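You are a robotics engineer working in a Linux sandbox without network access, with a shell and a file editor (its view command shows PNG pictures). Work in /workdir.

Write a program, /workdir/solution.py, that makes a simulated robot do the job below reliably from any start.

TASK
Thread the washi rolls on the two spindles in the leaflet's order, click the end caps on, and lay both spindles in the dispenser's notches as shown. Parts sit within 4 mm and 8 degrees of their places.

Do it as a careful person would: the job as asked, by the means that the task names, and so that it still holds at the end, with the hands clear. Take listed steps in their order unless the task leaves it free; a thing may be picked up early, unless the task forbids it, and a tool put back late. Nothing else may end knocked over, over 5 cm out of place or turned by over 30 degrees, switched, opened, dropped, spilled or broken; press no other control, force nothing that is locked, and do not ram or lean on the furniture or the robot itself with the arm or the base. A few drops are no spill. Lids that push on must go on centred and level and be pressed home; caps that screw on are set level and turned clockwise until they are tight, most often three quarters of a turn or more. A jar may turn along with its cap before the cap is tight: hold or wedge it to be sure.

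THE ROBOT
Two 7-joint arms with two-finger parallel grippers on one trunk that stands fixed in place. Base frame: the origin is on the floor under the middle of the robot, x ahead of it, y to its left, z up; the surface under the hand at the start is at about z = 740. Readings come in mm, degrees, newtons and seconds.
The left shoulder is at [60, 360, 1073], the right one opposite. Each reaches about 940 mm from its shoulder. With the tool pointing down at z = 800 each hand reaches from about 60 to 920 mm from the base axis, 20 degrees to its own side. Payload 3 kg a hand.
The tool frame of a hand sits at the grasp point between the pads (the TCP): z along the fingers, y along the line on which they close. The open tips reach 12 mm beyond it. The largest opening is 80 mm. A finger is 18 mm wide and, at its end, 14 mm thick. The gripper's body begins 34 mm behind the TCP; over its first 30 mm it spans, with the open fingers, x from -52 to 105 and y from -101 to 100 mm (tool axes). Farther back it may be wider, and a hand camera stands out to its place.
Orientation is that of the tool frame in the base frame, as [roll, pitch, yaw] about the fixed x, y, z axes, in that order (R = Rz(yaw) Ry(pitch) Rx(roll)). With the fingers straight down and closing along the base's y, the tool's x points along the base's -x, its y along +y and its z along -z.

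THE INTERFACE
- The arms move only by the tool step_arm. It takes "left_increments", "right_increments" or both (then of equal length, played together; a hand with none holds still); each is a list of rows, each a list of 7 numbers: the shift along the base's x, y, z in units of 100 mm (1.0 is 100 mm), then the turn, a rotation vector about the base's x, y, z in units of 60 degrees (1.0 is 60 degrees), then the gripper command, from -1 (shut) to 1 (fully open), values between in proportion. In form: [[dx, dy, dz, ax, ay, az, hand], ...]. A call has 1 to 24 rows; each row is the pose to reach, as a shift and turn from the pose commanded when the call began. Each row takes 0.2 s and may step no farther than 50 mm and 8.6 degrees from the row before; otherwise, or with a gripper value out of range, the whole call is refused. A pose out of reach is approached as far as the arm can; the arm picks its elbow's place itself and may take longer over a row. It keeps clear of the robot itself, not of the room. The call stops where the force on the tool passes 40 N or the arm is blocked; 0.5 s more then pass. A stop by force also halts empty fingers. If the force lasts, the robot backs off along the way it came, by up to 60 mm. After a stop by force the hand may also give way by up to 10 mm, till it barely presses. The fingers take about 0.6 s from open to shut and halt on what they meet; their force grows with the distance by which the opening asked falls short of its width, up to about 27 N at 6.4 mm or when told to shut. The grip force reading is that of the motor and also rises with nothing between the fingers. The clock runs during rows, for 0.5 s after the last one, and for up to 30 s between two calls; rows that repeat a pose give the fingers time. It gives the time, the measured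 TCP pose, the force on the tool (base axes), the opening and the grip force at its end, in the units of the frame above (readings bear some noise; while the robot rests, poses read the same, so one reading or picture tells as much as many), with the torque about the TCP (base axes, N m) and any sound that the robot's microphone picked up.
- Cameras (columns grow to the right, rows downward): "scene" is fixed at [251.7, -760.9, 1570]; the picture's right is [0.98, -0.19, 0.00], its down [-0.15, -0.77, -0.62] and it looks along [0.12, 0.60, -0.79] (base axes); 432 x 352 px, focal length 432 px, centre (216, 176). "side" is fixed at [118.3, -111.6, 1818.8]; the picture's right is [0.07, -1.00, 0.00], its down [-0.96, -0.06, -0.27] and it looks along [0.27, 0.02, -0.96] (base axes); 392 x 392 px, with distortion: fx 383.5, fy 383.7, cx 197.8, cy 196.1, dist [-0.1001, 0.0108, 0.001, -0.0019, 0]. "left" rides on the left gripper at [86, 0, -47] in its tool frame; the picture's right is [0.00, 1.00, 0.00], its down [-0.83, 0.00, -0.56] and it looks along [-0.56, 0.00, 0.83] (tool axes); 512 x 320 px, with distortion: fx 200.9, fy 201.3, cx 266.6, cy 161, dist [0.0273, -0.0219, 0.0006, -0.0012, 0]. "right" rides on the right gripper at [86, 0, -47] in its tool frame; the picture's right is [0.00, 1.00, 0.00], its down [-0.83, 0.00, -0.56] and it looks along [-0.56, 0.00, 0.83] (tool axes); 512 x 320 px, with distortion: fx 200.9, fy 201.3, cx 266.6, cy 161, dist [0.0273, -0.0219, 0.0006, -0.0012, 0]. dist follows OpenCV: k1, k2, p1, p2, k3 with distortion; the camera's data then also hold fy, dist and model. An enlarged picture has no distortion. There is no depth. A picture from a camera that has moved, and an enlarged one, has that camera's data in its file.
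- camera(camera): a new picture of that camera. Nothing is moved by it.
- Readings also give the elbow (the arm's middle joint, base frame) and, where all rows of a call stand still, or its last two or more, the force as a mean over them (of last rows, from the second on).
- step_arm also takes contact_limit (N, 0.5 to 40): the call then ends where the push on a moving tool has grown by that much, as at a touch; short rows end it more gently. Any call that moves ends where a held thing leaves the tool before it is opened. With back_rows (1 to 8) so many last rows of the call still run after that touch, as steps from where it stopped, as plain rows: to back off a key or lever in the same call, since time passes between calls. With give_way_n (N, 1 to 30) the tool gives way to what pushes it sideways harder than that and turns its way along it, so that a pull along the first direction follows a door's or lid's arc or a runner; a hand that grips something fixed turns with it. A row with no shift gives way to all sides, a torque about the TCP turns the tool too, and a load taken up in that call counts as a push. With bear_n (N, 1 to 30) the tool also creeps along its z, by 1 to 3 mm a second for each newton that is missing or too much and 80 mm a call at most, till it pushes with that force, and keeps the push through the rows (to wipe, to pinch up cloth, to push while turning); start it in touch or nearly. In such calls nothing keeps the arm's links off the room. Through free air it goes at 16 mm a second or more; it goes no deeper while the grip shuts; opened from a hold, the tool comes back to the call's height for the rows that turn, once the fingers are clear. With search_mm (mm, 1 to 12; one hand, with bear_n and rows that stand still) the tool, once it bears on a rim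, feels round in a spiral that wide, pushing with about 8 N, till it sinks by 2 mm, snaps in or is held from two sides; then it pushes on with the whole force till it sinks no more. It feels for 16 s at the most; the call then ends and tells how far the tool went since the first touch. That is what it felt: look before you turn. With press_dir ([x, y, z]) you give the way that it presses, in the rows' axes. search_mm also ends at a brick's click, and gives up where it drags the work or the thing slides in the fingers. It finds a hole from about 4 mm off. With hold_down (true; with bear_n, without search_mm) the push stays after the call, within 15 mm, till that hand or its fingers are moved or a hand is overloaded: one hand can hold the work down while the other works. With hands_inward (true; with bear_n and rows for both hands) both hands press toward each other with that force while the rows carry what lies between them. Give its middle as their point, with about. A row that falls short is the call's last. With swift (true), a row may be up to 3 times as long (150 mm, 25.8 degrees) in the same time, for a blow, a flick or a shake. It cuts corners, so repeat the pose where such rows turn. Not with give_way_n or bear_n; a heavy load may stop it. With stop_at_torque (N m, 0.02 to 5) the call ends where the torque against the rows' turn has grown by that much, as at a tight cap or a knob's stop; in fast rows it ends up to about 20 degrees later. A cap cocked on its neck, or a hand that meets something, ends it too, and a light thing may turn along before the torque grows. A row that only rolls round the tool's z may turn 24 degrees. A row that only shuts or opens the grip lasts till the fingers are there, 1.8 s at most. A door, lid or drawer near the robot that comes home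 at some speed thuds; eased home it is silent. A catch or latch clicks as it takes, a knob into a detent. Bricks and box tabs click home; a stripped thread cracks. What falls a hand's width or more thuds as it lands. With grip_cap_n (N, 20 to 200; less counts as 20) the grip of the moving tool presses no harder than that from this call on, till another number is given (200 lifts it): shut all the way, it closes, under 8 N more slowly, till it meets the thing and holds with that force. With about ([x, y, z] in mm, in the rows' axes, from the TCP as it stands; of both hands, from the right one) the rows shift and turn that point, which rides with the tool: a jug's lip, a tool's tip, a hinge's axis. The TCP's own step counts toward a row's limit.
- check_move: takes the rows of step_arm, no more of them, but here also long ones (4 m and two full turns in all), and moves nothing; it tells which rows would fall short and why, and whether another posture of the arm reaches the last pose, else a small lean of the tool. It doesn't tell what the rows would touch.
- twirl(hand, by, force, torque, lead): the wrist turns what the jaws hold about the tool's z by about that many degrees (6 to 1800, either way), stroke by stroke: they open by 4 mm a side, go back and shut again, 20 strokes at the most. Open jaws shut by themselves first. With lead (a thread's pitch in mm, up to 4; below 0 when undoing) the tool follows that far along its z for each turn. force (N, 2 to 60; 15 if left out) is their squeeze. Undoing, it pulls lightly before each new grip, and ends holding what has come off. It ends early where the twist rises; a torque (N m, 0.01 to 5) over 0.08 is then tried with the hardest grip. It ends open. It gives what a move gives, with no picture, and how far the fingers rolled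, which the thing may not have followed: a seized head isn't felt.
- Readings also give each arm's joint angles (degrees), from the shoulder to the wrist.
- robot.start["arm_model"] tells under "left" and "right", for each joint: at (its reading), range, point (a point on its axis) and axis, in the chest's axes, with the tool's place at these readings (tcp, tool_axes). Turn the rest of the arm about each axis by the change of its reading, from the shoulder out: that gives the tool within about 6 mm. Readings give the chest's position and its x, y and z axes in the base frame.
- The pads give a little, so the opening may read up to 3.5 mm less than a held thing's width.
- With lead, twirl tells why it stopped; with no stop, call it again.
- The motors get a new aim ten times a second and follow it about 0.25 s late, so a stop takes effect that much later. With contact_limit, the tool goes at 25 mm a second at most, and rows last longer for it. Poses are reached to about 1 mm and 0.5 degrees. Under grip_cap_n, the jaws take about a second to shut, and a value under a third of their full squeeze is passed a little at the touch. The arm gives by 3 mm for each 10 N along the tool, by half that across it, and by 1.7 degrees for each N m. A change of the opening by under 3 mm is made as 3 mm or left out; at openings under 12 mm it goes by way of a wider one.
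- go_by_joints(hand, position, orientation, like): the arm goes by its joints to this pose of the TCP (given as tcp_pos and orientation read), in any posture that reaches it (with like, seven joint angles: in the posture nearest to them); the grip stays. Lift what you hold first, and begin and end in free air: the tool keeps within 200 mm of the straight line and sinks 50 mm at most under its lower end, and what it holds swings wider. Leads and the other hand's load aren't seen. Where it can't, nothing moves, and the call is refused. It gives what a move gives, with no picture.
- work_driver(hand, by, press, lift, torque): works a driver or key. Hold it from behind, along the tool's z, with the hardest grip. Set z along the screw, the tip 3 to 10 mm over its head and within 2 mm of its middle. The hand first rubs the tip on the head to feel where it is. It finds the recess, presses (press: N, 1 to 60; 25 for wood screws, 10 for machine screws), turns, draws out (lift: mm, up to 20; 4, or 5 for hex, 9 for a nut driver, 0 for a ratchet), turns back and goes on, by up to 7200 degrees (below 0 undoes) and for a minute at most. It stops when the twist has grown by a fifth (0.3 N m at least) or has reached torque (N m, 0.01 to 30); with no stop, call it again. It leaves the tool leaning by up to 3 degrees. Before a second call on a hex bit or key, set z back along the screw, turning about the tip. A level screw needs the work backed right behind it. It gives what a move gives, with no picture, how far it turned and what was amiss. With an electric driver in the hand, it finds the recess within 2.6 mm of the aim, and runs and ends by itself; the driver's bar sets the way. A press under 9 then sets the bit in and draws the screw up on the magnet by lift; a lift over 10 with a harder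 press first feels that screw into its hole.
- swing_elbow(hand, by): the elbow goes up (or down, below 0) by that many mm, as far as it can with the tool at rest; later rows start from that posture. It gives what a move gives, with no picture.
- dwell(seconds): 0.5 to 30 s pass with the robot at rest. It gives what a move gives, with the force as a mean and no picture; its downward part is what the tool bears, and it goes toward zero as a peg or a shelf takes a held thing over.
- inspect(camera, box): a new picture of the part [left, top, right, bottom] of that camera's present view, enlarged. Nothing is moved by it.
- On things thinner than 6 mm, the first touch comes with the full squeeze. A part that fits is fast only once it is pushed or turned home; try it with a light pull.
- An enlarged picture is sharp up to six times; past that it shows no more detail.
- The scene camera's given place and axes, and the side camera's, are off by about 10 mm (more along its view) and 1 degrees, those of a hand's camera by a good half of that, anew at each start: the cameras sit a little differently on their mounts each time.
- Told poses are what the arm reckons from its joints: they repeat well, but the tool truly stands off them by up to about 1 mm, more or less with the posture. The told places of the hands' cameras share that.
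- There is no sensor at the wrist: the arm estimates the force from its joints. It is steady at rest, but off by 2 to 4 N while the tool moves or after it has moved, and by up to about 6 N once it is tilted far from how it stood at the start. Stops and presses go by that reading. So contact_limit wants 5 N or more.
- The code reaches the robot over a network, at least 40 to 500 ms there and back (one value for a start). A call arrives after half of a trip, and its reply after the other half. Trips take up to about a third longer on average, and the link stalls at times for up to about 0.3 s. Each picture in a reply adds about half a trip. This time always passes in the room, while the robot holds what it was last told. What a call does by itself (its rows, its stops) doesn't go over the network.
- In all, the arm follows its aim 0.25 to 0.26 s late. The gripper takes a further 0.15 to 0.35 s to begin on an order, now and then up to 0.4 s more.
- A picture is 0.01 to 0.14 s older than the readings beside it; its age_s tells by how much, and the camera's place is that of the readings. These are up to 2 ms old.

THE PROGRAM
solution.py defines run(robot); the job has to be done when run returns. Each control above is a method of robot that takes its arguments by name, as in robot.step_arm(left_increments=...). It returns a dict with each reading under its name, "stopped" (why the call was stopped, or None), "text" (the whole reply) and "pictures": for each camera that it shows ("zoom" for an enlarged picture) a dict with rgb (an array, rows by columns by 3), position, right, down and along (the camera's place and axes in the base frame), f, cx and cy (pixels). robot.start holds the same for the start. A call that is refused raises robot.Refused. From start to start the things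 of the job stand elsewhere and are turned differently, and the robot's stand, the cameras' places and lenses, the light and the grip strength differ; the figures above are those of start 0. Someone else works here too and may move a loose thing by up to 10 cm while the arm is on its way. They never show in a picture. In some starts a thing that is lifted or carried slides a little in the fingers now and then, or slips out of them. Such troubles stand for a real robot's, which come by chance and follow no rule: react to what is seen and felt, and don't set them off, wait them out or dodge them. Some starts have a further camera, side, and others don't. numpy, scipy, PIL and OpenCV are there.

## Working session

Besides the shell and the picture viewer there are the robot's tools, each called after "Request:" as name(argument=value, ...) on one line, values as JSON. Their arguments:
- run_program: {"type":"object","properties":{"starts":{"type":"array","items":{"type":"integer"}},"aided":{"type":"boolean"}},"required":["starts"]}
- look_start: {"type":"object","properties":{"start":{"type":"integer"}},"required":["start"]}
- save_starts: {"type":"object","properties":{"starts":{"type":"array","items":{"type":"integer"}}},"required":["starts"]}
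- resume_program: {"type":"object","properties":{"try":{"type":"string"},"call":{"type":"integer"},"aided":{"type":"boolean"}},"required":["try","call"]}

Start 0 reads:
time_s: 0.0
left_tcp_pos: [535.5, 155.4, 1067.5]
left_orientation: [180.0, 0.1, 180.0]
left_force: [0.0, 0.0, 0.0]
left_wrist_torque: [0.0, 0.0, 0.0]
left_grip_width: 80.0
left_gripper_force: 0.1
left_joint angles: [18.6, -4.8, 4.6, 124.8, 0.5, 59.9, 23.0]
left_elbow: [110.0, 335.9, 1394.9]
right_tcp_pos: [523.1, -416.0, 1051.4]
right_orientation: [180.0, 0.0, -179.9]
right_force: [0.0, 0.0, 0.0]
right_wrist_torque: [0.0, 0.0, 0.0]
right_grip_width: 80.0
right_gripper_force: 0.2
right_joint angles: [-6.5, -12.6, -0.4, 135.7, -0.1, 56.8, -6.8]
right_elbow: [72.0, -362.1, 1399.2]
chest position: [-0.1, -0.1, 1072.9]
chest axes: [[1.0, 0.0004, 0.0], [-0.0004, 1.0, 0.0], [0.0, 0.0, 1.0]]
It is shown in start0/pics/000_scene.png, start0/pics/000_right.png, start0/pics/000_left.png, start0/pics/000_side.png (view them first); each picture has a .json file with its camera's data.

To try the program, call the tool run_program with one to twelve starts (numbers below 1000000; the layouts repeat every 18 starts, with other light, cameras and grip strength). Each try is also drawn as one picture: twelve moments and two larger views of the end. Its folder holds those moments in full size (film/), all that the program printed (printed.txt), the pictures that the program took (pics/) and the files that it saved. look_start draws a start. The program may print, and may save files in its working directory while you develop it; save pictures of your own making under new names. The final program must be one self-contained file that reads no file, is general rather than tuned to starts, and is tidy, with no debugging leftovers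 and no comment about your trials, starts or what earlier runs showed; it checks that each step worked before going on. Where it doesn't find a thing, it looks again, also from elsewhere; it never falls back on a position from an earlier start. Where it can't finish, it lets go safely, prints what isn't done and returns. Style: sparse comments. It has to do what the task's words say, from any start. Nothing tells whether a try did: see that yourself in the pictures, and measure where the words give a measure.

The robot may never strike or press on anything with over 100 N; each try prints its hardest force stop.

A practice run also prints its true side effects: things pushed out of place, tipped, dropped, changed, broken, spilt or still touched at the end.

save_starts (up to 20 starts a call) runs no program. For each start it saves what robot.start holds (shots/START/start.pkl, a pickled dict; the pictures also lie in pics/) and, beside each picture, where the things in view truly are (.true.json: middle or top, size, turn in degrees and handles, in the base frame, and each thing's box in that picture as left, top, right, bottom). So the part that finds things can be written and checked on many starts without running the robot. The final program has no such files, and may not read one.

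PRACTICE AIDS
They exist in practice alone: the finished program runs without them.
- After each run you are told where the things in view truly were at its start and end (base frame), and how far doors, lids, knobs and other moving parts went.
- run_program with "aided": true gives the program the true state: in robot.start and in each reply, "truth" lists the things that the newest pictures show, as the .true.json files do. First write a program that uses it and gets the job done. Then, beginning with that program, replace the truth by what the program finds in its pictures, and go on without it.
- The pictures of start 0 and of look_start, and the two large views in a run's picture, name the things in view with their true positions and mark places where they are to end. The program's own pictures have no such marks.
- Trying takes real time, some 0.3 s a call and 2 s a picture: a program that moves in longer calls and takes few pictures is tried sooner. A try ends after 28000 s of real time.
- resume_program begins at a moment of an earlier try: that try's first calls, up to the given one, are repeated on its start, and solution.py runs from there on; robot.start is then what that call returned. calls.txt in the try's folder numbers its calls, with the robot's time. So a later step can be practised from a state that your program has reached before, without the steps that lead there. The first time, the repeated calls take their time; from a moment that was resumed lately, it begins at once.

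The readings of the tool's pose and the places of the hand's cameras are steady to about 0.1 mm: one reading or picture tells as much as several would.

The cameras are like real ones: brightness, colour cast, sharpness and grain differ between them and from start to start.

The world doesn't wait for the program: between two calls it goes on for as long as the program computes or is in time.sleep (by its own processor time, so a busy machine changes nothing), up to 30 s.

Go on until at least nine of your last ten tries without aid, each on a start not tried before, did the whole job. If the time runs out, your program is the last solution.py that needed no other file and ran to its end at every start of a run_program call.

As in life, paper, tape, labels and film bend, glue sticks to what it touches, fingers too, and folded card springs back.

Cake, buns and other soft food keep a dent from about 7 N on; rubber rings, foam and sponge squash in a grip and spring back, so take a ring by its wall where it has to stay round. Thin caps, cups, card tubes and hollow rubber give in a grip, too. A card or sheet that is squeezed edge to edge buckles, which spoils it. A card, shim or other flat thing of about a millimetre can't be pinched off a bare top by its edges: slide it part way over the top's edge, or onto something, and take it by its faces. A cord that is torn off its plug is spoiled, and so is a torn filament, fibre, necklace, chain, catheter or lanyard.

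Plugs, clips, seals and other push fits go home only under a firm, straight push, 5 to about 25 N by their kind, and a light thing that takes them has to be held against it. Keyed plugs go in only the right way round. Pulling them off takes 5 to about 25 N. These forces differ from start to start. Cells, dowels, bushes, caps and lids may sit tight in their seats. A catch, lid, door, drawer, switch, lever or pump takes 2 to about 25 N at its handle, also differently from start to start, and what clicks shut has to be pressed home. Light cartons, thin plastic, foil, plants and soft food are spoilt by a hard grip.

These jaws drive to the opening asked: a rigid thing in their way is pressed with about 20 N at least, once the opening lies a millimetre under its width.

```bash
cd /workdir; ls -laR . | head -50; cat start0/pics/*.json
```

```text
.:
total 16
drwxr-xr-x  4 agent agent 4096 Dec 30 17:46 .
drwxr-xr-x 22 root  root  4096 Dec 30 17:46 ..
drwxr-xr-x  2 agent agent 4096 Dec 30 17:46 pics
drwxr-xr-x  3 agent agent 4096 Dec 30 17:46 start0

./pics:
total 8
drwxr-xr-x 2 agent agent 4096 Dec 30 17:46 .
drwxr-xr-x 4 agent agent 4096 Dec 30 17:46 ..

./start0:
total 12
drwxr-xr-x 3 agent agent 4096 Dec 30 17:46 .
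drwxr-xr-x 4 agent agent 4096 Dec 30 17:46 ..
drwxr-xr-x 2 agent agent 4096 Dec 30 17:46 pics

./start0/pics:
total 1008
drwxr-xr-x 2 agent agent   4096 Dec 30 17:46 .
drwxr-xr-x 3 agent agent   4096 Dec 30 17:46 ..
-rw-r--r-- 1 agent agent    273 Jan  1  1970 000_left.json
-rw-r--r-- 1 agent agent 254498 Jan  1  1970 000_left.png
-rw-r--r-- 1 agent agent    271 Jan  1  1970 000_right.json
-rw-r--r-- 1 agent agent 239611 Jan  1  1970 000_right.png
-rw-r--r-- 1 agent agent    196 Jan  1  1970 000_scene.json
-rw-r--r-- 1 agent agent 252395 Jan  1  1970 000_scene.png
-rw-r--r-- 1 agent agent    273 Jan  1  1970 000_side.json
-rw-r--r-- 1 agent agent 250388 Jan  1  1970 000_side.png
{"position": [448.6, 155.9, 1114.4], "right": [-0.0007, 1.0, 0.0011], "down": [0.8261, -0.0001, 0.5635], "along": [0.5635, 0.0013, -0.8261], "f": 200.9, "cx": 266.6, "cy": 161.0, "fy": 201.3, "dist": [0.0273, -0.0219, 0.0006, -0.0012, 0], "model": "radial", "age_s": 0.111}{"position": [436.6, -415.6, 1099.4], "right": [-0.0014, 1.0, 0.0008], "down": [0.827, 0.0007, 0.5623], "along": [0.5623, 0.0015, -0.827], "f": 200.9, "cx": 266.6, "cy": 161.0, "fy": 201.3, "dist": [0.0273, -0.0219, 0.0006, -0.0012, 0], "model": "radial", "age_s": 0.118}{"position": [251.7, -760.9, 1570.0], "right": [0.9817, -0.1905, 0.0], "down": [-0.1501, -0.7737, -0.6155], "along": [0.1172, 0.6043, -0.7881], "f": 432.3, "cx": 216.0, "cy": 176.0, "age_s": 0.11}{"position": [118.3, -111.6, 1818.8], "right": [0.066, -0.9978, 0.0], "down": [-0.9618, -0.0636, -0.2662], "along": [0.2656, 0.0176, -0.9639], "f": 383.5, "cx": 197.8, "cy": 196.1, "fy": 383.7, "dist": [-0.1001, 0.0108, 0.001, -0.0019, 0], "model": "radial", "age_s": 0.13}
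```

View /workdir/start0/pics/000_scene.png

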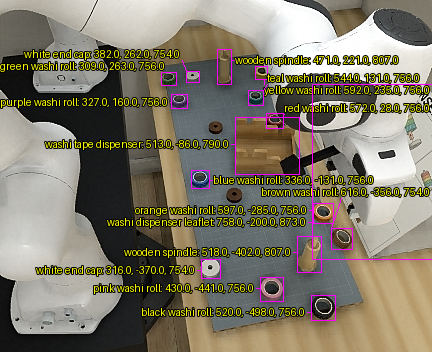

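View /workdir/start0/pics/000_right.png

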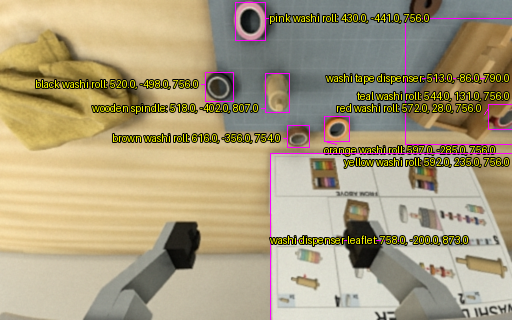

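View /workdir/start0/pics/000_left.png

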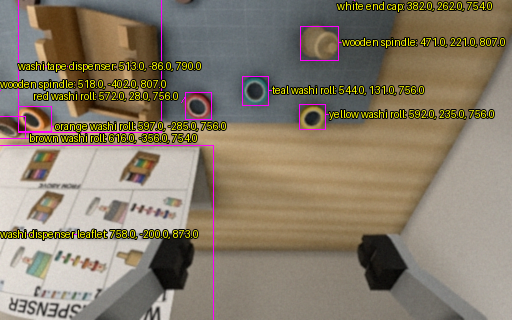

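View /workdir/start0/pics/000_side.png

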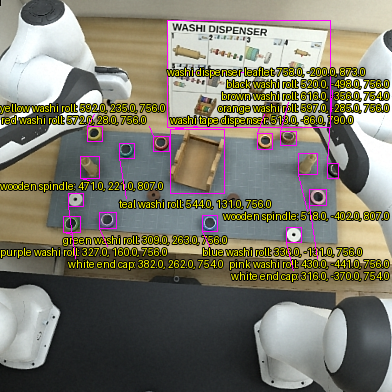

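Request:
save_starts(starts=[0,1,2,3,4,5,6,7,8,9,10,11,12,13,14,15,16,17])

```text
shots/0: start.pkl, pics/000_scene.true.json, pics/000_right.true.json, pics/000_left.true.json, pics/000_side.true.json
shots/1: start.pkl, pics/000_scene.true.json, pics/000_right.true.json, pics/000_left.true.json, pics/000_side.true.json
shots/2: start.pkl, pics/000_scene.true.json, pics/000_right.true.json, pics/000_left.true.json, pics/000_side.true.json
shots/3: start.pkl, pics/000_scene.true.json, pics/000_right.true.json, pics/000_left.true.json, pics/000_side.true.json
shots/4: start.pkl, pics/000_scene.true.json, pics/000_right.true.json, pics/000_left.true.json, pics/000_side.true.json
shots/5: start.pkl, pics/000_scene.true.json, pics/000_right.true.json, pics/000_left.true.json, pics/000_side.true.json
shots/6: start.pkl, pics/000_scene.true.json, pics/000_right.true.json, pics/000_left.true.json, pics/000_side.true.json
shots/7: start.pkl, pics/000_scene.true.json, pics/000_right.true.json, pics/000_left.true.json, pics/000_side.true.json
shots/8: start.pkl, pics/000_scene.true.json, pics/000_right.true.json, pics/000_left.true.json, pics/000_side.true.json
shots/9: start.pkl, pics/000_scene.true.json, pics/000_right.true.json, pics/000_left.true.json, pics/000_side.true.json
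shots/10: start.pkl, pics/000_scene.true.json, pics/000_right.true.json, pics/000_left.true.json, pics/000_side.true.json
shots/11: start.pkl, pics/000_scene.true.json, pics/000_right.true.json, pics/000_left.true.json, pics/000_side.true.json
shots/12: start.pkl, pics/000_scene.true.json, pics/000_right.true.json, pics/000_left.true.json, pics/000_side.true.json
shots/13: start.pkl, pics/000_scene.true.json, pics/000_right.true.json, pics/000_left.true.json, pics/000_side.true.json
shots/14: start.pkl, pics/000_scene.true.json, pics/000_right.true.json, pics/000_left.true.json, pics/000_side.true.json
shots/15: start.pkl, pics/000_scene.true.json, pics/000_right.true.json, pics/000_left.true.json, pics/000_side.true.json
shots/16: start.pkl, pics/000_scene.true.json, pics/000_right.true.json, pics/000_left.true.json, pics/000_side.true.json
shots/17: start.pkl, pics/000_scene.true.json, pics/000_right.true.json, pics/000_left.true.json, pics/000_side.true.json
```

```bash
cd /workdir; ls -R shots | head -40; nproc; free -g; python3 -c "import cv2, scipy, numpy; print(cv2.__version__, scipy.__version__, numpy.__version__)"; pip list 2>/dev/null
```

```text
shots:
0
1
10
11
12
13
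14
15
16
17
2
3
4
5
6
7
8
9

shots/0:
pics
start.pkl

shots/0/pics:
000_left.json
000_left.png
000_left.true.json
000_right.json
000_right.png
000_right.true.json
000_scene.json
000_scene.png
000_scene.true.json
000_side.json
000_side.png
000_side.true.json

shots/1:
pics
2
               total        used        free      shared  buff/cache   available
Mem:               3           0           3           0           0           3
Swap:              0           0           0
4.12.0 1.16.1 2.3.5
```

```bash
cd /workdir; python3 -c "
import json,pickle
for c in ['scene','side']:
  d=json.load(open(f'shots/0/pics/000_{c}.true.json'))
  print(type(d))
  for x in (d if isinstance(d,list) else d.items()): print(x)
s=pickle.load(open('shots/0/start.pkl','rb'))
for k,v in s.items():
  if k!='pictures': print(k,v)
print({k:{a:(b if a!='rgb' else b.shape) for a,b in v.items()} for k,v in s['pictures'].items()})
"; ls shots/*/pics | grep -c side.png
```

```text
<class 'dict'>
('time_s', 0.0)
('things', [{'name': 'washi tape dispenser', 'centre': [513.0, -86.0, 790.0], 'size': [115.0, 150.0, 82.0], 'yaw': 77.0, 'tilt': 0, 'foot_top_z': [749.0, 831.0], 'box': [235, 117, 299, 174]}, {'name': 'wooden spindle', 'centre': [471.0, 221.0, 807.0], 'size': [40.0, 40.0, 117.0], 'yaw': -151.0, 'tilt': 0, 'foot_top_z': [749.0, 866.0], 'box': [217, 49, 231, 84]}, {'name': 'red washi roll', 'centre': [572.0, 28.0, 756.0], 'size': [45.0, 45.0, 15.0], 'yaw': -89.0, 'tilt': 0, 'foot_top_z': [749.0, 764.0], 'box': [266, 113, 283, 128]}, {'name': 'orange washi roll', 'centre': [597.0, -285.0, 756.0], 'size': [45.0, 45.0, 15.0], 'yaw': 57.0, 'tilt': 0, 'foot_top_z': [749.0, 764.0], 'box': [313, 203, 333, 223]}, {'name': 'yellow washi roll', 'centre': [592.0, 235.0, 756.0], 'size': [45.0, 45.0, 15.0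], 'yaw': -48.0, 'tilt': 0, 'foot_top_z': [749.0, 764.0], 'box': [255, 66, 267, 79]}, {'name': 'green washi roll', 'centre': [309.0, 263.0, 756.0], 'size': [45.0, 45.0, 15.0], 'yaw': 110.0, 'tilt': 0, 'foot_top_z': [749.0, 764.0], 'box': [161, 72, 176, 85]}, {'name': 'teal washi roll', 'centre': [544.0, 131.0, 756.0], 'size': [45.0, 45.0, 15.0], 'yaw': -161.0, 'tilt': 0, 'foot_top_z': [749.0, 764.0], 'box': [248, 90, 263, 105]}, {'name': 'wooden spindle', 'centre': [518.0, -402.0, 807.0], 'size': [40.0, 40.0, 117.0], 'yaw': 41.0, 'tilt': 0, 'foot_top_z': [749.0, 866.0], 'box': [297, 236, 321, 272]}, {'name': 'blue washi roll', 'centre': [336.0, -131.0, 756.0], 'size': [45.0, 45.0, 15.0], 'yaw': -47.0, 'tilt': 0, 'foot_top_z': [749.0, 764.0], 'box': [191, 170, 209, 188]}, {'name': 'purple washi roll', 'centre': [327.0, 160.0, 756.0], 'size': [45.0, 45.0, 15.0], 'yaw': 95.0, 'tilt': 0, 'foot_top_z': [749.0, 764.0], 'box': [171, 94, 187, 108]}, {'name': 'pink washi roll', 'centre': [430.0, -441.0, 756.0], 'size': [45.0, 45.0, 15.0], 'yaw': -152.0, 'tilt': 0, 'foot_top_z': [749.0, 764.0], 'box': [260, 277, 283, 301]}, {'name': 'brown washi roll', 'centre': [616.0, -356.0, 754.0], 'size': [45.0, 45.0, 15.0], 'yaw': 19.0, 'tilt': 19, 'foot_top_z': [738.0, 771.0], 'box': [331, 228, 352, 249]}, {'name': 'black washi roll', 'centre': [520.0, -498.0, 756.0], 'size': [45.0, 45.0, 15.0], 'yaw': 159.0, 'tilt': 0, 'foot_top_z': [749.0, 764.0], 'box': [311, 295, 335, 320]}, {'name': 'white end cap', 'centre': [382.0, 262.0, 754.0], 'size': [40.0, 38.0, 10.0], 'yaw': -34.0, 'tilt': 0, 'foot_top_z': [749.0, 759.0], 'box': [186, 71, 199, 82]}, {'name': 'white end cap', 'centre': [316.0, -370.0, 754.0], 'size': [40.0, 38.0, 10.0], 'yaw': -67.0, 'tilt': 0, 'foot_top_z': [749.0, 759.0], 'box':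 [201, 259, 220, 278]}, {'name': 'washi dispenser leaflet', 'centre': [758.0, -200.0, 873.0], 'size': [420.0, 193.0, 265.0], 'yaw': -90.0, 'tilt': 0, 'foot_top_z': [740.0, 1005.0], 'box': [312, 84, 432, 259]}])
<class 'dict'>
('time_s', 0.0)
('things', [{'name': 'washi tape dispenser', 'centre': [513.0, -86.0, 790.0], 'size': [115.0, 150.0, 82.0], 'yaw': 77.0, 'tilt': 0, 'foot_top_z': [749.0, 831.0], 'box': [170, 129, 224, 193]}, {'name': 'wooden spindle', 'centre': [471.0, 221.0, 807.0], 'size': [40.0, 40.0, 117.0], 'yaw': -151.0, 'tilt': 0, 'foot_top_z': [749.0, 866.0], 'box': [80, 156, 99, 178]}, {'name': 'red washi roll', 'centre': [572.0, 28.0, 756.0], 'size': [45.0, 45.0, 15.0], 'yaw': -89.0, 'tilt': 0, 'foot_top_z': [749.0, 764.0], 'box': [153, 136, 169, 151]}, {'name': 'orange washi roll', 'centre': [597.0, -285.0, 756.0], 'size': [45.0, 45.0, 15.0], 'yaw': 57.0, 'tilt': 0, 'foot_top_z': [749.0, 764.0], 'box': [257, 133, 272, 149]}, {'name': 'yellow washi roll', 'centre': [592.0, 235.0, 756.0], 'size': [45.0, 45.0, 15.0], 'yaw': -48.0, 'tilt': 0, 'foot_top_z': [749.0, 764.0], 'box': [87, 126, 102, 141]}, {'name': 'green washi roll', 'centre': [309.0, 263.0, 756.0], 'size': [45.0, 45.0, 15.0], 'yaw': 110.0, 'tilt': 0, 'foot_top_z': [749.0, 764.0], 'box': [63, 216, 80, 232]}, {'name': 'teal washi roll', 'centre': [544.0, 131.0, 756.0], 'size': [45.0, 45.0, 15.0], 'yaw': -161.0, 'tilt': 0, 'foot_top_z': [749.0, 764.0], 'box': [119, 143, 134, 158]}, {'name': 'wooden spindle', 'centre': [518.0, -402.0, 807.0], 'size': [40.0, 40.0, 117.0], 'yaw': 41.0, 'tilt': 0, 'foot_top_z': [749.0, 866.0], 'box': [298, 153, 317, 174]}, {'name': 'blue washi roll', 'centre': [336.0, -131.0, 756.0], 'size': [45.0, 45.0, 15.0], 'yaw': -47.0, 'tilt': 0, 'foot_top_z': [749.0, 764.0], 'box':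 [202, 215, 217, 231]}, {'name': 'purple washi roll', 'centre': [327.0, 160.0, 756.0], 'size': [45.0, 45.0, 15.0], 'yaw': 95.0, 'tilt': 0, 'foot_top_z': [749.0, 764.0], 'box': [99, 212, 116, 228]}, {'name': 'pink washi roll', 'centre': [430.0, -441.0, 756.0], 'size': [45.0, 45.0, 15.0], 'yaw': -152.0, 'tilt': 0, 'foot_top_z': [749.0, 764.0], 'box': [309, 189, 326, 205]}, {'name': 'brown washi roll', 'centre': [616.0, -356.0, 754.0], 'size': [45.0, 45.0, 15.0], 'yaw': 19.0, 'tilt': 19, 'foot_top_z': [738.0, 771.0], 'box': [280, 131, 296, 145]}, {'name': 'black washi roll', 'centre': [520.0, -498.0, 756.0], 'size': [45.0, 45.0, 15.0], 'yaw': 159.0, 'tilt': 0, 'foot_top_z': [749.0, 764.0], 'box': [327, 163, 338, 178]}, {'name': 'white end cap', 'centre': [382.0, 262.0, 754.0], 'size': [40.0, 38.0, 10.0], 'yaw': -34.0, 'tilt': 0, 'foot_top_z': [749.0, 759.0], 'box': [68, 193, 83, 206]}, {'name': 'white end cap', 'centre': [316.0, -370.0, 754.0], 'size': [40.0, 38.0, 10.0], 'yaw': -67.0, 'tilt': 0, 'foot_top_z': [749.0, 759.0], 'box': [286, 227, 301, 242]}, {'name': 'washi dispenser leaflet', 'centre': [758.0, -200.0, 873.0], 'size': [420.0, 193.0, 265.0], 'yaw': -90.0, 'tilt': 0, 'foot_top_z': [740.0, 1005.0], 'box': [167, 20, 330, 127]}])
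stopped None
text time_s: 0.0
left_tcp_pos: [535.5, 155.4, 1067.5]
left_orientation: [180.0, 0.1, 180.0]
left_force: [0.0, 0.0, 0.0]
left_wrist_torque: [0.0, 0.0, 0.0]
left_grip_width: 80.0
left_gripper_force: 0.1
left_joint angles: [18.6, -4.8, 4.6, 124.8, 0.5, 59.9, 23.0]
left_elbow: [110.0, 335.9, 1394.9]
right_tcp_pos: [523.1, -416.0, 1051.4]
right_orientation: [180.0, 0.0, -179.9]
right_force: [0.0, 0.0, 0.0]
right_wrist_torque: [0.0, 0.0, 0.0]
right_grip_width: 80.0
right_gripper_force: 0.2
right_joint angles: [-6.5, -12.6, -0.4, 135.7, -0.1, 56.8, -6.8]
right_elbow: [72.0, -362.1, 1399.2]
chest position: [-0.1, -0.1, 1072.9]
chest axes: [[1.0, 0.0004, 0.0], [-0.0004, 1.0, 0.0], [0.0, 0.0, 1.0]]
time_s 0.0
left_tcp_pos [535.5, 155.4, 1067.5]
left_orientation [180.0, 0.1, 180.0]
left_force [0.0, 0.0, 0.0]
left_wrist_torque [0.0, 0.0, 0.0]
left_grip_width 80.0
left_gripper_force 0.1
left_joint angles [18.6, -4.8, 4.6, 124.8, 0.5, 59.9, 23.0]
left_elbow [110.0, 335.9, 1394.9]
right_tcp_pos [523.1, -416.0, 1051.4]
right_orientation [180.0, 0.0, -179.9]
right_force [0.0, 0.0, 0.0]
right_wrist_torque [0.0, 0.0, 0.0]
right_grip_width 80.0
right_gripper_force 0.2
right_joint angles [-6.5, -12.6, -0.4, 135.7, -0.1, 56.8, -6.8]
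right_elbow [72.0, -362.1, 1399.2]
chest position [-0.1, -0.1, 1072.9]
chest axes [[1.0, 0.0004, 0.0], [-0.0004, 1.0, 0.0], [0.0, 0.0, 1.0]]
arm_model {'left': {'at': [18.6, -4.82, 4.6, 124.79, 0.46, 59.95, 22.97], 'range': [[-164.0, 164.0], [-99.0, 99.0], [-164.0, 164.0], [6.0, 174.0], [-164.0, 164.0], [-33.0, 179.0], [-209.0, 119.0]], 'point': [[60.0, 360.0, 0.0], [60.0, 360.0, 0.0], [34.8, 368.5, 314.9], [110.4, 336.1, 321.8], [454.3, 189.6, 201.4], [454.3, 189.6, 201.4], [535.5, 155.2, 94.5]], 'axis': [[0.0, 0.0, -1.0], [0.319, 0.9477, 0.0], [0.0797, -0.0268, -0.9965], [0.3937, 0.9192, 0.0067], [-0.7976, 0.3379, 0.4997], [0.39, 0.9208, -0.0002], [-0.0011, 0.0007, 1.0]], 'slides': [False, False, False, False, False, False, False], 'tcp': [535.6, 155.2, -5.5], 'tool_axes': [[-1.0, -0.0002, -0.0011], [-0.0002, 1.0, -0.0007], [0.0011, -0.0007, -1.0]]}, 'right': {'at': [-6.5, -12.57, -0.36, 135.75, -0.14, 56.84, -6.82], 'range': [[-164.0, 164.0], [-99.0, 99.0], [-164.0, 164.0], [6.0, 174.0], [-164.0, 164.0], [-33.0, 179.0], [-209.0, 119.0]], 'point': [[60.0, -360.0, 0.0], [60.0, -360.0, 0.0], [-8.3, -352.2, 308.4], [71.6, -361.9, 326.4], [435.6, -405.4, 185.3], [435.6, -405.4, 185.3], [522.9, -415.9, 78.3]], 'axis': [[0.0, 0.0, 1.0], [0.1133, 0.9936, 0.0], [-0.2163, 0.0247, 0.976], [0.1194, 0.9928, 0.0014], [0.8311, -0.0992, -0.5472], [0.1181, 0.993, -0.0007], [-0.0003, -0.0007, -1.0]], 'slides': [False, False, False, False, False, False, False], 'tcp': [522.9, -416.0, -21.7], 'tool_axes': [[-1.0, -0.0007, 0.0003], [-0.0007, 1.0, -0.0007], [-0.0003, -0.0007, -1.0]]}}
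{'scene': {'position': array([ 251.7, -760.9, 1570. ]), 'right': array([ 0.9817, -0.1905,  0.    ]), 'down': array([-0.1501, -0.7737, -0.6155]), 'along': array([ 0.1172,  0.6043, -0.7881]), 'f': 432.3, 'cx': 216.0, 'cy': 176.0, 'age_s': 0.11, 'rgb': (352, 432, 3)}, 'right': {'position': array([ 436.6, -415.6, 1099.4]), 'right': array([-1.4e-03,  1.0e+00,  8.0e-04]), 'down': array([8.270e-01, 7.000e-04, 5.623e-01]), 'along': array([ 0.5623,  0.0015, -0.827 ]), 'f': 200.9, 'cx': 266.6, 'cy': 161.0, 'fy': 201.3, 'dist': array([ 0.0273, -0.0219,  0.0006, -0.0012,  0.    ]), 'model': 'radial', 'age_s': 0.118, 'rgb': (320, 512, 3)}, 'left': {'position': array([ 448.6,  155.9, 1114.4]), 'right': array([-7.0e-04,  1.0e+00,  1.1e-03]), 'down': array([ 8.261e-01, -1.000e-04,  5.635e-01]), 'along': array([ 0.5635,  0.0013, -0.8261]), 'f': 200.9, 'cx': 266.6, 'cy': 161.0, 'fy': 201.3, 'dist': array([ 0.0273, -0.0219,  0.0006, -0.0012,  0.    ]), 'model': 'radial', 'age_s': 0.111, 'rgb': (320, 512, 3)}, 'side': {'position': array([ 118.3, -111.6, 1818.8]), 'right': array([ 0.066 , -0.9978,  0.    ]), 'down': array([-0.9618, -0.0636, -0.2662]), 'along': array([ 0.2656,  0.0176, -0.9639]), 'f': 383.5, 'cx': 197.8, 'cy': 196.1, 'fy': 383.7, 'dist': array([-0.1001,  0.0108,  0.001 , -0.0019,  0.    ]), 'model': 'radial', 'age_s': 0.13, 'rgb': (392, 392, 3)}}
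18
```

```bash
cd /workdir; mkdir -p v; python3 -c "
from PIL import Image
import os
for c in ['scene','side','left','right']:
  ims=[Image.open(f'shots/{i}/pics/000_{c}.png') for i in range(18) if os.path.exists(f'shots/{i}/pics/000_{c}.png')]
  w,h=ims[0].size
  n=4 if c in('scene','side') else 3
  for p in range(2):
    sub=ims[p*12:p*12+12]
    if not sub: continue
    M=Image.new('RGB',(w*n,h*((len(sub)+n-1)//n)))
    for i,im in enumerate(sub): M.paste(im,(i%n*w,i//n*h))
    M.save(f'v/m_{c}{p}.png')
"; ls v
```

```text
m_left0.png
m_left1.png
m_right0.png
m_right1.png
m_scene0.png
m_scene1.png
m_side0.png
m_side1.png
```

View /workdir/v/m_side0.png

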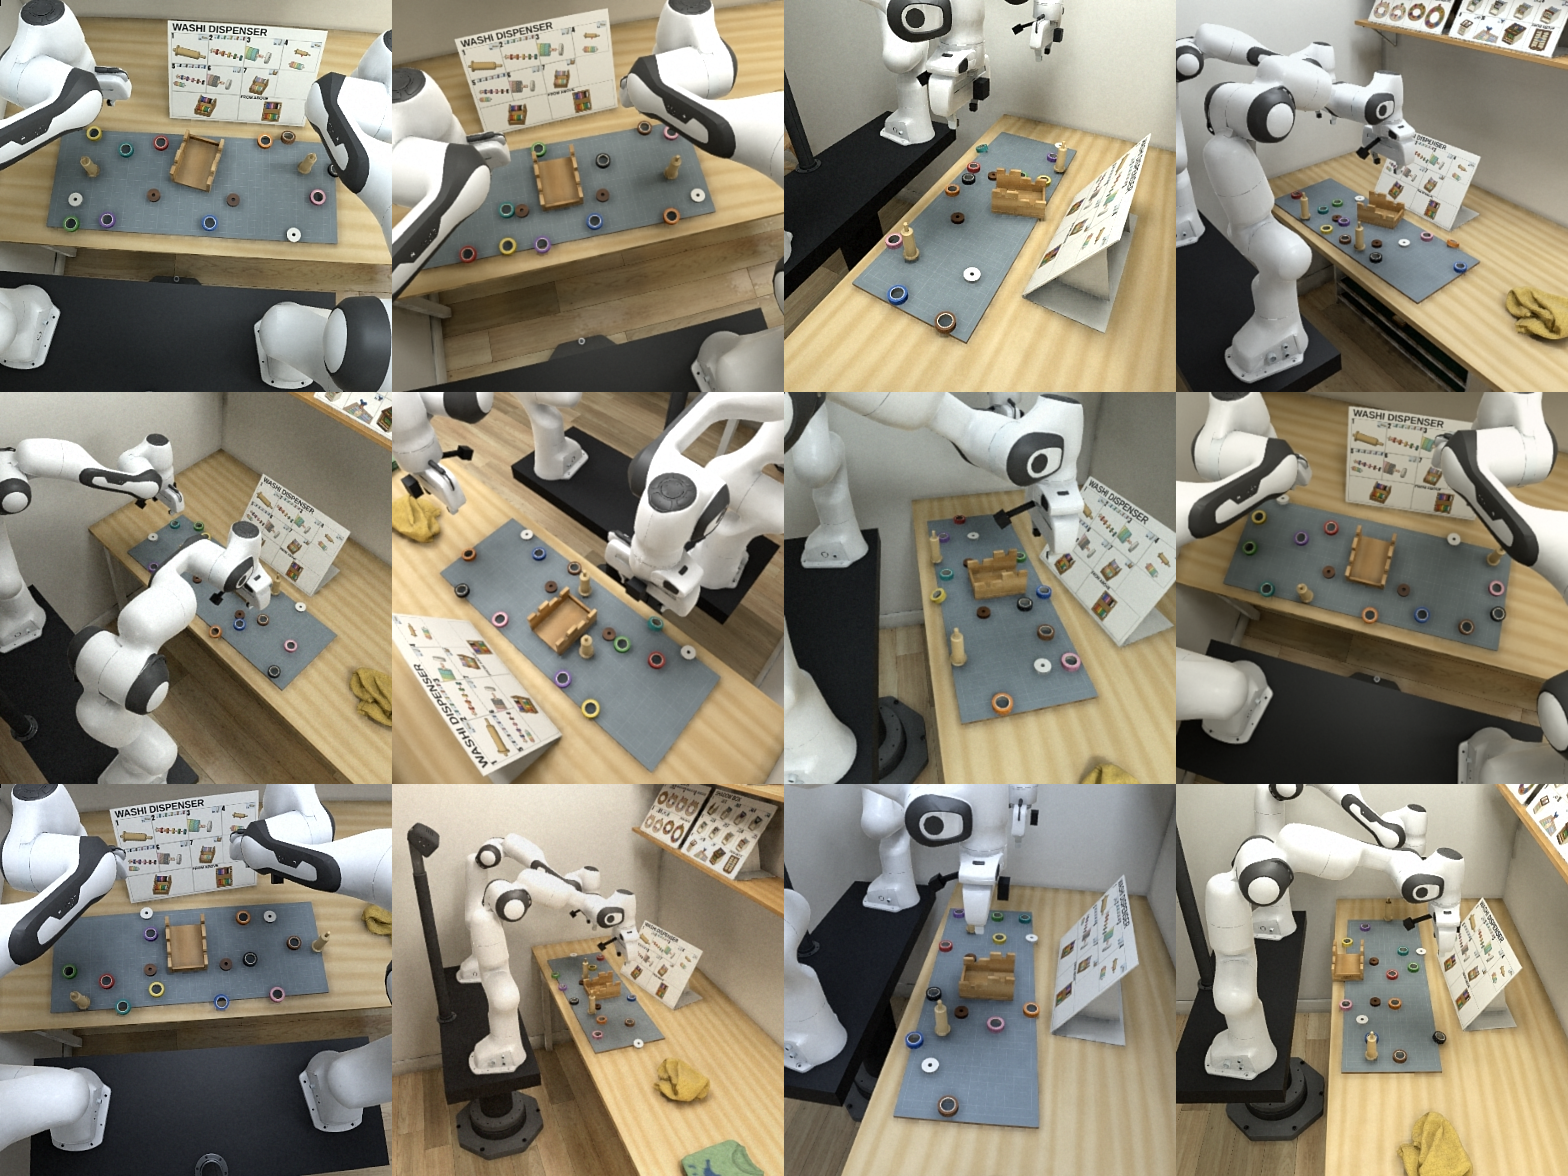

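View /workdir/v/m_scene0.png

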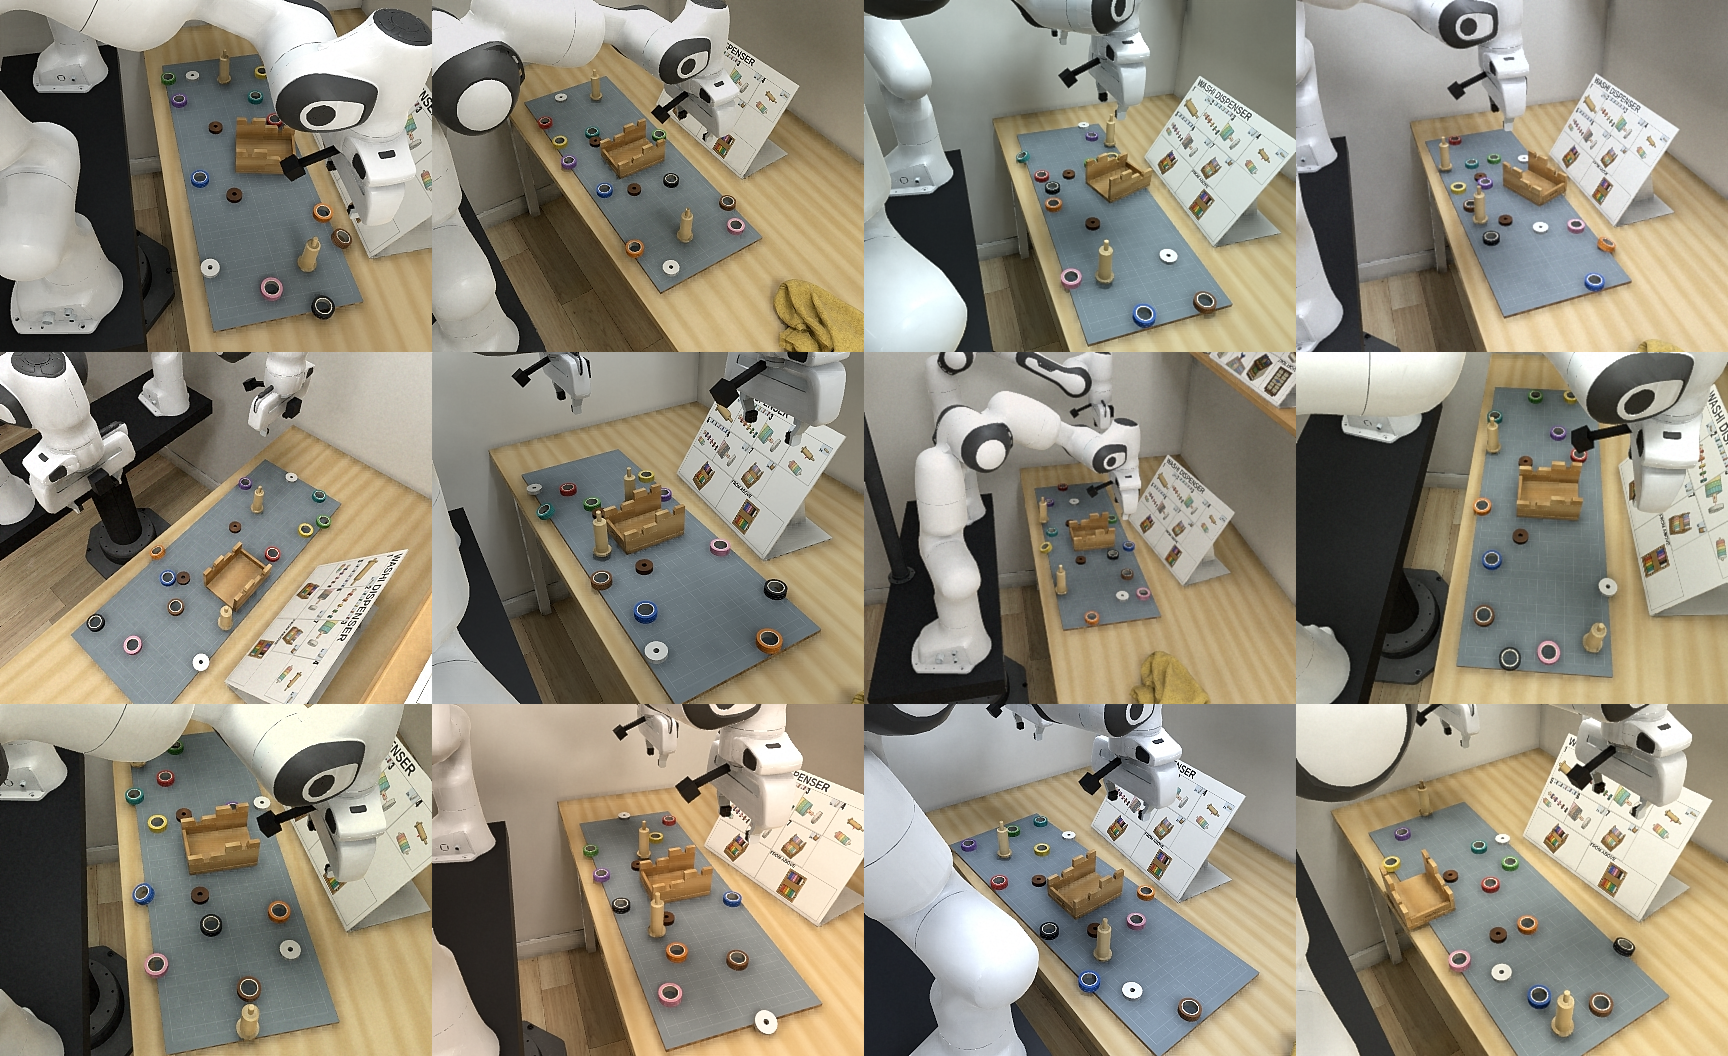

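```bash
cd /workdir; python3 -c "
import json,glob
for i in range(18):
  T={}
  for f in glob.glob(f'shots/{i}/pics/*.true.json'):
    for t in json.load(open(f))['things']:
      T[(t['name'],tuple(t['centre']))]=t
  print('---',i)
  print('; '.join(f\"{k[0].replace(' washi roll','').replace('washi ','').replace('wooden ','')} {[int(c) for c in t['centre']]}\"+(f\" yaw{t['yaw']}\" if 'disp' in k[0] else '')+(f\" TILT{t['tilt']}\" if t['tilt'] else '') for k,t in sorted(T.items())))
"
cat > solution.py <<'E'
import numpy as np
from PIL import Image
def run(robot):
    for i,(c,b) in enumerate([('side',[165,15,335,130]),('side',[165,25,250,85]),('side',[245,25,330,85]),('side',[165,60,250,125]),('side',[245,60,330,125]),('side',[160,125,240,205]),('scene',[225,105,305,185]),('scene',[280,220,340,280]),('scene',[190,170,260,220])]):
        r=robot.inspect(camera=c,box=b)
        z=r['pictures']['zoom']
        print({k:(v if k!='rgb' else v.shape) for k,v in z.items()}, r['text'])
E
```

```text
--- 0
black [520, -498, 756]; blue [336, -131, 756]; brown [616, -356, 754] TILT19; green [309, 263, 756]; orange [597, -285, 756]; pink [430, -441, 756]; purple [327, 160, 756]; red [572, 28, 756]; teal [544, 131, 756]; dispenser leaflet [758, -200, 873] yaw-90.0; tape dispenser [513, -86, 790] yaw77.0; white end cap [316, -370, 754]; white end cap [382, 262, 754]; spindle [471, 221, 807]; spindle [518, -402, 807]; yellow [592, 235, 756]
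--- 1
black [664, -184, 756]; blue [487, -118, 756]; brown [745, -334, 756]; green [743, -7, 756]; orange [454, -329, 756]; pink [710, -408, 756]; purple [455, 33, 756]; red [472, 234, 756]; teal [574, 113, 756]; dispenser project board [606, -44, 750] yaw-91.0; tape dispenser [623, -44, 790] yaw-91.0; white end cap [498, -422, 754]; white end cap [572, 328, 754]; spindle [579, -365, 807]; spindle [673, 267, 807]; yellow [471, 125, 756]
--- 2
black [396, 160, 756]; blue [455, -300, 756]; brown [585, -312, 756]; green [544, 246, 756]; orange [378, 85, 756]; pink [347, -169, 756]; purple [607, 409, 756]; red [381, 226, 756]; teal [351, 355, 755] TILT21; dispenser project board [502, 96, 750] yaw-92.0; tape dispenser [583, 124, 790] yaw106.0; white end cap [578, -177, 754]; white end cap [608, 500, 754]; spindle [416, -189, 807]; spindle [646, 341, 807]; yellow [619, 255, 756]
--- 3
black [497, -240, 756]; blue [676, -461, 756]; brown [483, -87, 756]; green [616, 144, 756]; orange [763, -351, 756] TILT24; pink [721, -262, 756]; purple [550, 11, 756]; red [523, 309, 756]; teal [540, 136, 756]; dispenser project board [595, -62, 750] yaw-88.0; tape dispenser [683, -52, 790] yaw26.0; white end cap [631, -238, 754]; white end cap [709, 115, 754]; spindle [456, 134, 807]; spindle [489, -162, 807]; yellow [468, 10, 756]
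--- 4
black [586, -410, 756]; blue [631, -196, 756]; brown [709, -240, 756]; green [847, 266, 756]; orange [546, -158, 755] TILT21; pink [703, -382, 756]; purple [566, 222, 756]; red [801, 64, 756]; teal [780, 343, 756]; dispenser project board [705, -50, 750] yaw-89.0; tape dispenser [777, -67, 790] yaw-180.0; white end cap [665, 349, 754]; white end cap [857, -296, 754]; spindle [662, 163, 807]; spindle [836, -183, 807]; yellow [824, 199, 756]
--- 5
black [644, -155, 756]; blue [393, -80, 756]; brown [356, 42, 756]; green [452, 312, 756]; orange [547, -248, 756]; pink [628, 7, 756]; purple [630, 259, 756]; red [424, 410, 756]; teal [338, 343, 756] TILT24; dispenser project board [497, 150, 750] yaw-90.0; tape dispenser [514, 150, 790] yaw-90.0; white end cap [347, 463, 754]; white end cap [365, -169, 754]; spindle [395, 122, 807]; spindle [533, 254, 807]; yellow [638, 364, 756]
--- 6
black [577, -38, 756]; blue [646, 0, 756]; brown [600, -150, 756]; green [625, 181, 756]; orange [441, -327, 756]; pink [627, -253, 756]; purple [395, 348, 756]; red [470, 460, 756]; teal [380, 139, 756]; dispenser leaflet [828, -2, 873] yaw-79.0; tape dispenser [520, 70, 790] yaw-90.0; white end cap [500, 336, 754]; white end cap [558, -249, 754]; spindle [358, 220, 807]; spindle [367, -191, 807]; yellow [345, 48, 756] TILT25
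--- 7
black [447, -302, 756]; blue [387, -85, 756]; brown [385, -218, 756]; green [457, 473, 756]; orange [347, 61, 756]; pink [522, -284, 756]; purple [527, 328, 756]; red [584, 249, 756]; teal [345, 376, 756]; dispenser leaflet [809, 36, 873] yaw-84.0; tape dispenser [507, 100, 790] yaw-89.0; white end cap [645, 431, 753] TILT25; white end cap [647, -129, 754]; spindle [354, 255, 807]; spindle [609, -258, 807]; yellow [562, 481, 756]
--- 8
black [421, -161, 756]; blue [294, -63, 755] TILT21; brown [466, -305, 756]; green [417, 391, 756]; orange [562, -155, 756]; pink [304, -230, 756]; purple [524, 139, 756]; red [379, 275, 756]; teal [297, 226, 756]; dispenser leaflet [761, 3, 873] yaw-84.0; tape dispenser [470, 29, 790] yaw-89.0; white end cap [562, -241, 754]; white end cap [598, 151, 754]; spindle [316, 342, 807]; spindle [448, -376, 807]; yellow [343, 126, 756]
--- 9
black [418, -70, 756]; blue [685, -127, 756]; brown [602, -311, 756]; green [396, 198, 756]; orange [491, -254, 756]; pink [440, -352, 756]; purple [400, 67, 756]; red [677, 307, 756]; teal [625, 87, 756]; dispenser project board [551, -30, 750] yaw-90.0; tape dispenser [568, -30, 790] yaw-90.0; white end cap [546, 385, 754]; white end cap [582, -455, 752] TILT23; spindle [470, -184, 807]; spindle [536, 126, 807]; yellow [599, 212, 756]
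--- 10
black [317, -161, 756]; blue [307, -328, 756]; brown [427, -493, 756]; green [452, 263, 756]; orange [592, -185, 756]; pink [502, -250, 756]; purple [309, 266, 756]; red [303, 62, 756]; teal [551, 264, 756]; dispenser project board [445, -100, 750] yaw-87.0; tape dispenser [461, -99, 790] yaw-87.0; white end cap [364, -396, 754]; white end cap [580, 147, 754]; spindle [371, -290, 807]; spindle [373, 164, 807]; yellow [473, 127, 756]
--- 11
black [656, -307, 755] TILT20; blue [434, -307, 756]; brown [520, -385, 756]; green [607, 55, 756]; orange [521, -145, 756]; pink [349, -148, 756]; purple [428, 332, 756]; red [522, 13, 756]; teal [576, 161, 756]; dispenser leaflet [823, -52, 873] yaw-86.0; tape dispenser [358, 66, 789] yaw-2.0 TILT2; white end cap [405, -220, 754]; white end cap [649, 156, 754]; spindle [431, -381, 807]; spindle [529, 392, 807]; yellow [352, 225, 756]
--- 12
black [366, -148, 756]; blue [357, -299, 756]; brown [447, -249, 756]; green [584, 434, 756]; orange [508, -114, 756]; pink [368, -229, 756]; purple [569, 142, 756]; red [474, 252, 756]; teal [349, 55, 756]; dispenser project board [492, 41, 750] yaw-91.0; tape dispenser [509, 41, 790] yaw-91.0; white end cap [444, 357, 754]; white end cap [627, -326, 754]; spindle [382, 355, 807]; spindle [488, -370, 807]; yellow [352, 287, 756]
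--- 13
black [290, -281, 755] TILT21; blue [445, -334, 756]; brown [498, -492, 756]; green [388, 283, 756]; orange [386, -466, 756]; pink [492, -258, 756]; purple [505, 165, 756]; red [343, 44, 756]; teal [528, 38, 756]; dispenser project board [451, -93, 750] yaw-90.0; tape dispenser [534, -126, 790] yaw107.0; white end cap [537, -377, 754]; white end cap [609, 241, 754] TILT28; spindle [313, -210, 807]; spindle [352, -31, 807]; yellow [432, 56, 756]
--- 14
black [562, -83, 756]; blue [455, -272, 756]; brown [593, -225, 756]; green [407, 138, 756]; orange [679, -333, 756]; pink [572, -376, 756]; purple [570, 439, 756]; red [629, 286, 756]; teal [553, 215, 756]; dispenser project board [550, 19, 750] yaw-89.0; tape dispenser [581, 99, 790] yaw1.0; white end cap [685, -147, 754]; white end cap [688, 165, 754]; spindle [397, -116, 807]; spindle [695, 89, 807]; yellow [450, 32, 756]
--- 15
black [424, -150, 756]; blue [567, -333, 756]; brown [387, -301, 755] TILT20; green [452, 364, 756]; orange [654, -153, 756]; pink [670, -253, 756]; purple [485, 175, 756]; red [663, 338, 756]; teal [657, 137, 756]; dispenser project board [546, -13, 750] yaw-89.0; tape dispenser [563, -13, 790] yaw-89.0; white end cap [671, 274, 754]; white end cap [679, -65, 754]; spindle [556, -259, 807]; spindle [592, 245, 807]; yellow [401, 203, 756]
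--- 16
black [404, -202, 756]; blue [622, -424, 756]; brown [614, -350, 756]; green [631, 78, 756]; orange [468, -347, 756]; pink [353, -326, 755] TILT22; purple [405, 226, 756]; red [530, 96, 756]; teal [379, 29, 756]; dispenser leaflet [823, -172, 873] yaw-85.0; tape dispenser [575, -130, 790] yaw15.0; white end cap [456, -425, 754]; white end cap [541, 165, 754]; spindle [352, -40, 807]; spindle [501, -264, 807]; yellow [531, 345, 756]
--- 17
black [538, -303, 756]; blue [414, -333, 756]; brown [529, -378, 756]; green [594, 268, 756]; orange [637, -94, 756]; pink [656, -344, 756]; purple [365, 274, 756]; red [575, 393, 756] TILT24; teal [342, 64, 755] TILT21; dispenser leaflet [829, -54, 873] yaw-99.0; tape dispenser [491, -11, 790] yaw21.0; white end cap [477, -193, 754]; white end cap [596, 164, 754]; spindle [463, -259, 807]; spindle [650, -11, 807]; yellow [616, 58, 756]
```

Request:
run_program(starts=[0], aided=true)

```text
start 0: the program ran to its end; ended at 1 s after 9 calls; force stops 0; side effects: none; picture: runs/002_start0/film.png
truly, at the start (base frame, mm): washi tape dispenser middle [513.0, -86.0, 790.0], turned 77.0 degrees; wooden spindle middle [471.0, 221.0, 807.0], turned -151.0 degrees; red washi roll middle [572.0, 28.0, 756.0], turned -89.0 degrees; orange washi roll middle [597.0, -285.0, 756.0], turned 57.0 degrees; yellow washi roll middle [592.0, 235.0, 756.0], turned -48.0 degrees; green washi roll middle [309.0, 263.0, 756.0], turned 110.0 degrees; teal washi roll middle [544.0, 131.0, 756.0], turned -161.0 degrees; wooden spindle middle [518.0, -402.0, 807.0], turned 41.0 degrees; blue washi roll middle [336.0, -131.0, 756.0], turned -47.0 degrees; purple washi roll middle [327.0, 160.0, 756.0], turned 95.0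 degrees; pink washi roll middle [430.0, -441.0, 756.0], turned -152.0 degrees; brown washi roll middle [616.0, -356.0, 754.0], turned 19.0 degrees; black washi roll middle [520.0, -498.0, 756.0], turned 159.0 degrees; white end cap middle [382.0, 262.0, 754.0], turned -34.0 degrees; white end cap middle [316.0, -370.0, 754.0], turned -67.0 degrees; washi dispenser leaflet middle [758.0, -200.0, 873.0], turned -90.0 degrees
truly, at the end (base frame, mm): washi tape dispenser middle [513.0, -86.0, 790.0], turned 77.0 degrees; wooden spindle middle [471.0, 221.0, 807.0], turned -151.0 degrees; red washi roll middle [572.0, 28.0, 756.0], turned -89.0 degrees; orange washi roll middle [597.0, -285.0, 756.0], turned 57.0 degrees; yellow washi roll middle [592.0, 235.0, 756.0], turned -48.0 degrees; green washi roll middle [309.0, 263.0, 756.0], turned 110.0 degrees; teal washi roll middle [544.0, 131.0, 756.0], turned -161.0 degrees; wooden spindle middle [518.0, -402.0, 807.0], turned 41.0 degrees; blue washi roll middle [336.0, -131.0, 756.0], turned -47.0 degrees; purple washi roll middle [327.0, 160.0, 756.0], turned 95.0 degrees; pink washi roll middle [430.0, -441.0, 756.0], turned -152.0 degrees; brown washi roll middle [616.0, -356.0, 754.0], turned 19.0 degrees; black washi roll middle [520.0, -498.0, 756.0], turned 159.0 degrees; white end cap middle [382.0, 262.0, 754.0], turned -34.0 degrees; white end cap middle [316.0, -370.0, 754.0], turned -67.0 degrees; washi dispenser leaflet middle [758.0, -200.0, 873.0], turned -90.0 degrees
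_s': 0.1, 'rgb': (392, 392, 3)} 2.22 times; it has an f, cx and cy of its own
{'position': array([ 118.3, -111.6, 1818.8]), 'right': array([ 0.066 , -0.9978,  0.    ]), 'down': array([-0.9618, -0.0636, -0.2662]), 'along': array([ 0.2656,  0.0176, -0.9639]), 'f': 1727.6, 'cx': 150.4, 'cy': 843.2, 'age_s': 0.12, 'rgb': (392, 392, 3)} 4.50 times; it has an f, cx and cy of its own
{'position': array([ 118.3, -111.6, 1818.8]), 'right': array([ 0.066 , -0.9978,  0.    ]), 'down': array([-0.9618, -0.0636, -0.2662]), 'along': array([ 0.2656,  0.0176, -0.9639]), 'f': 1679.8, 'cx': -209.6, 'cy': 830.3, 'age_s': 0.107, 'rgb': (392, 392, 3)} 4.38 times; it has an f, cx and cy of its own
{'position': array([ 118.3, -111.6, 1818.8]), 'right': array([ 0.066 , -0.9978,  0.    ]), 'down': array([-0.9618, -0.0636, -0.2662]), 'along': array([ 0.2656,  0.0176, -0.9639]), 'f': 1743.0, 'cx': 150.5, 'cy': 672.3, 'age_s': 0.103, 'rgb': (392, 392, 3)} 4.54 times; it has an f, cx and cy of its own
{'position': array([ 118.3, -111.6, 1818.8]), 'right': array([ 0.066 , -0.9978,  0.    ]), 'down': array([-0.9618, -0.0636, -0.2662]), 'along': array([ 0.2656,  0.0176, -0.9639]), 'f': 1696.0, 'cx': -210.1, 'cy': 663.4, 'age_s': 0.123, 'rgb': (392, 392, 3)} 4.42 times; it has an f, cx and cy of its own
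{'position': array([ 118.3, -111.6, 1818.8]), 'right': array([ 0.066 , -0.9978,  0.    ]), 'down': array([-0.9618, -0.0636, -0.2662]), 'along': array([ 0.2656,  0.0176, -0.9639]), 'f': 1870.8, 'cx': 184.9, 'cy': 348.6, 'age_s': 0.11, 'rgb': (392, 392, 3)} 4.88 times; it has an f, cx and cy of its own
{'position': array([ 251.7, -760.9, 1570. ]), 'right': array([ 0.9817, -0.1905,  0.    ]), 'down': array([-0.1501, -0.7737, -0.6155]), 'along': array([ 0.1172,  0.6043, -0.7881]), 'f': 1902.1, 'cx': 0.4, 'cy': 312.4, 'age_s': 0.12, 'rgb': (352, 432, 3)} 4.40 times; it has an f, cx and cy of its own
{'position': array([ 251.7, -760.9, 1570. ]), 'right': array([ 0.9817, -0.1905,  0.    ]), 'down': array([-0.1501, -0.7737, -0.6155]), 'along': array([ 0.1172,  0.6043, -0.7881]), 'f': 2536.1, 'cx': -335.5, 'cy': -258.1, 'age_s': 0.126, 'rgb': (352, 432, 3)} 5.87 times; it has an f, cx and cy of its own
{'position': array([ 251.7, -760.9, 1570. ]), 'right': array([ 0.9817, -0.1905,  0.    ]), 'down': array([-0.1501, -0.7737, -0.6155]), 'along': array([ 0.1172,  0.6043, -0.7881]), 'f': 2667.8, 'cx': 160.5, 'cy': 58.7, 'age_s': 0.123, 'rgb': (352, 432, 3)} 6.17 times; it has an f, cx and cy of its own
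```

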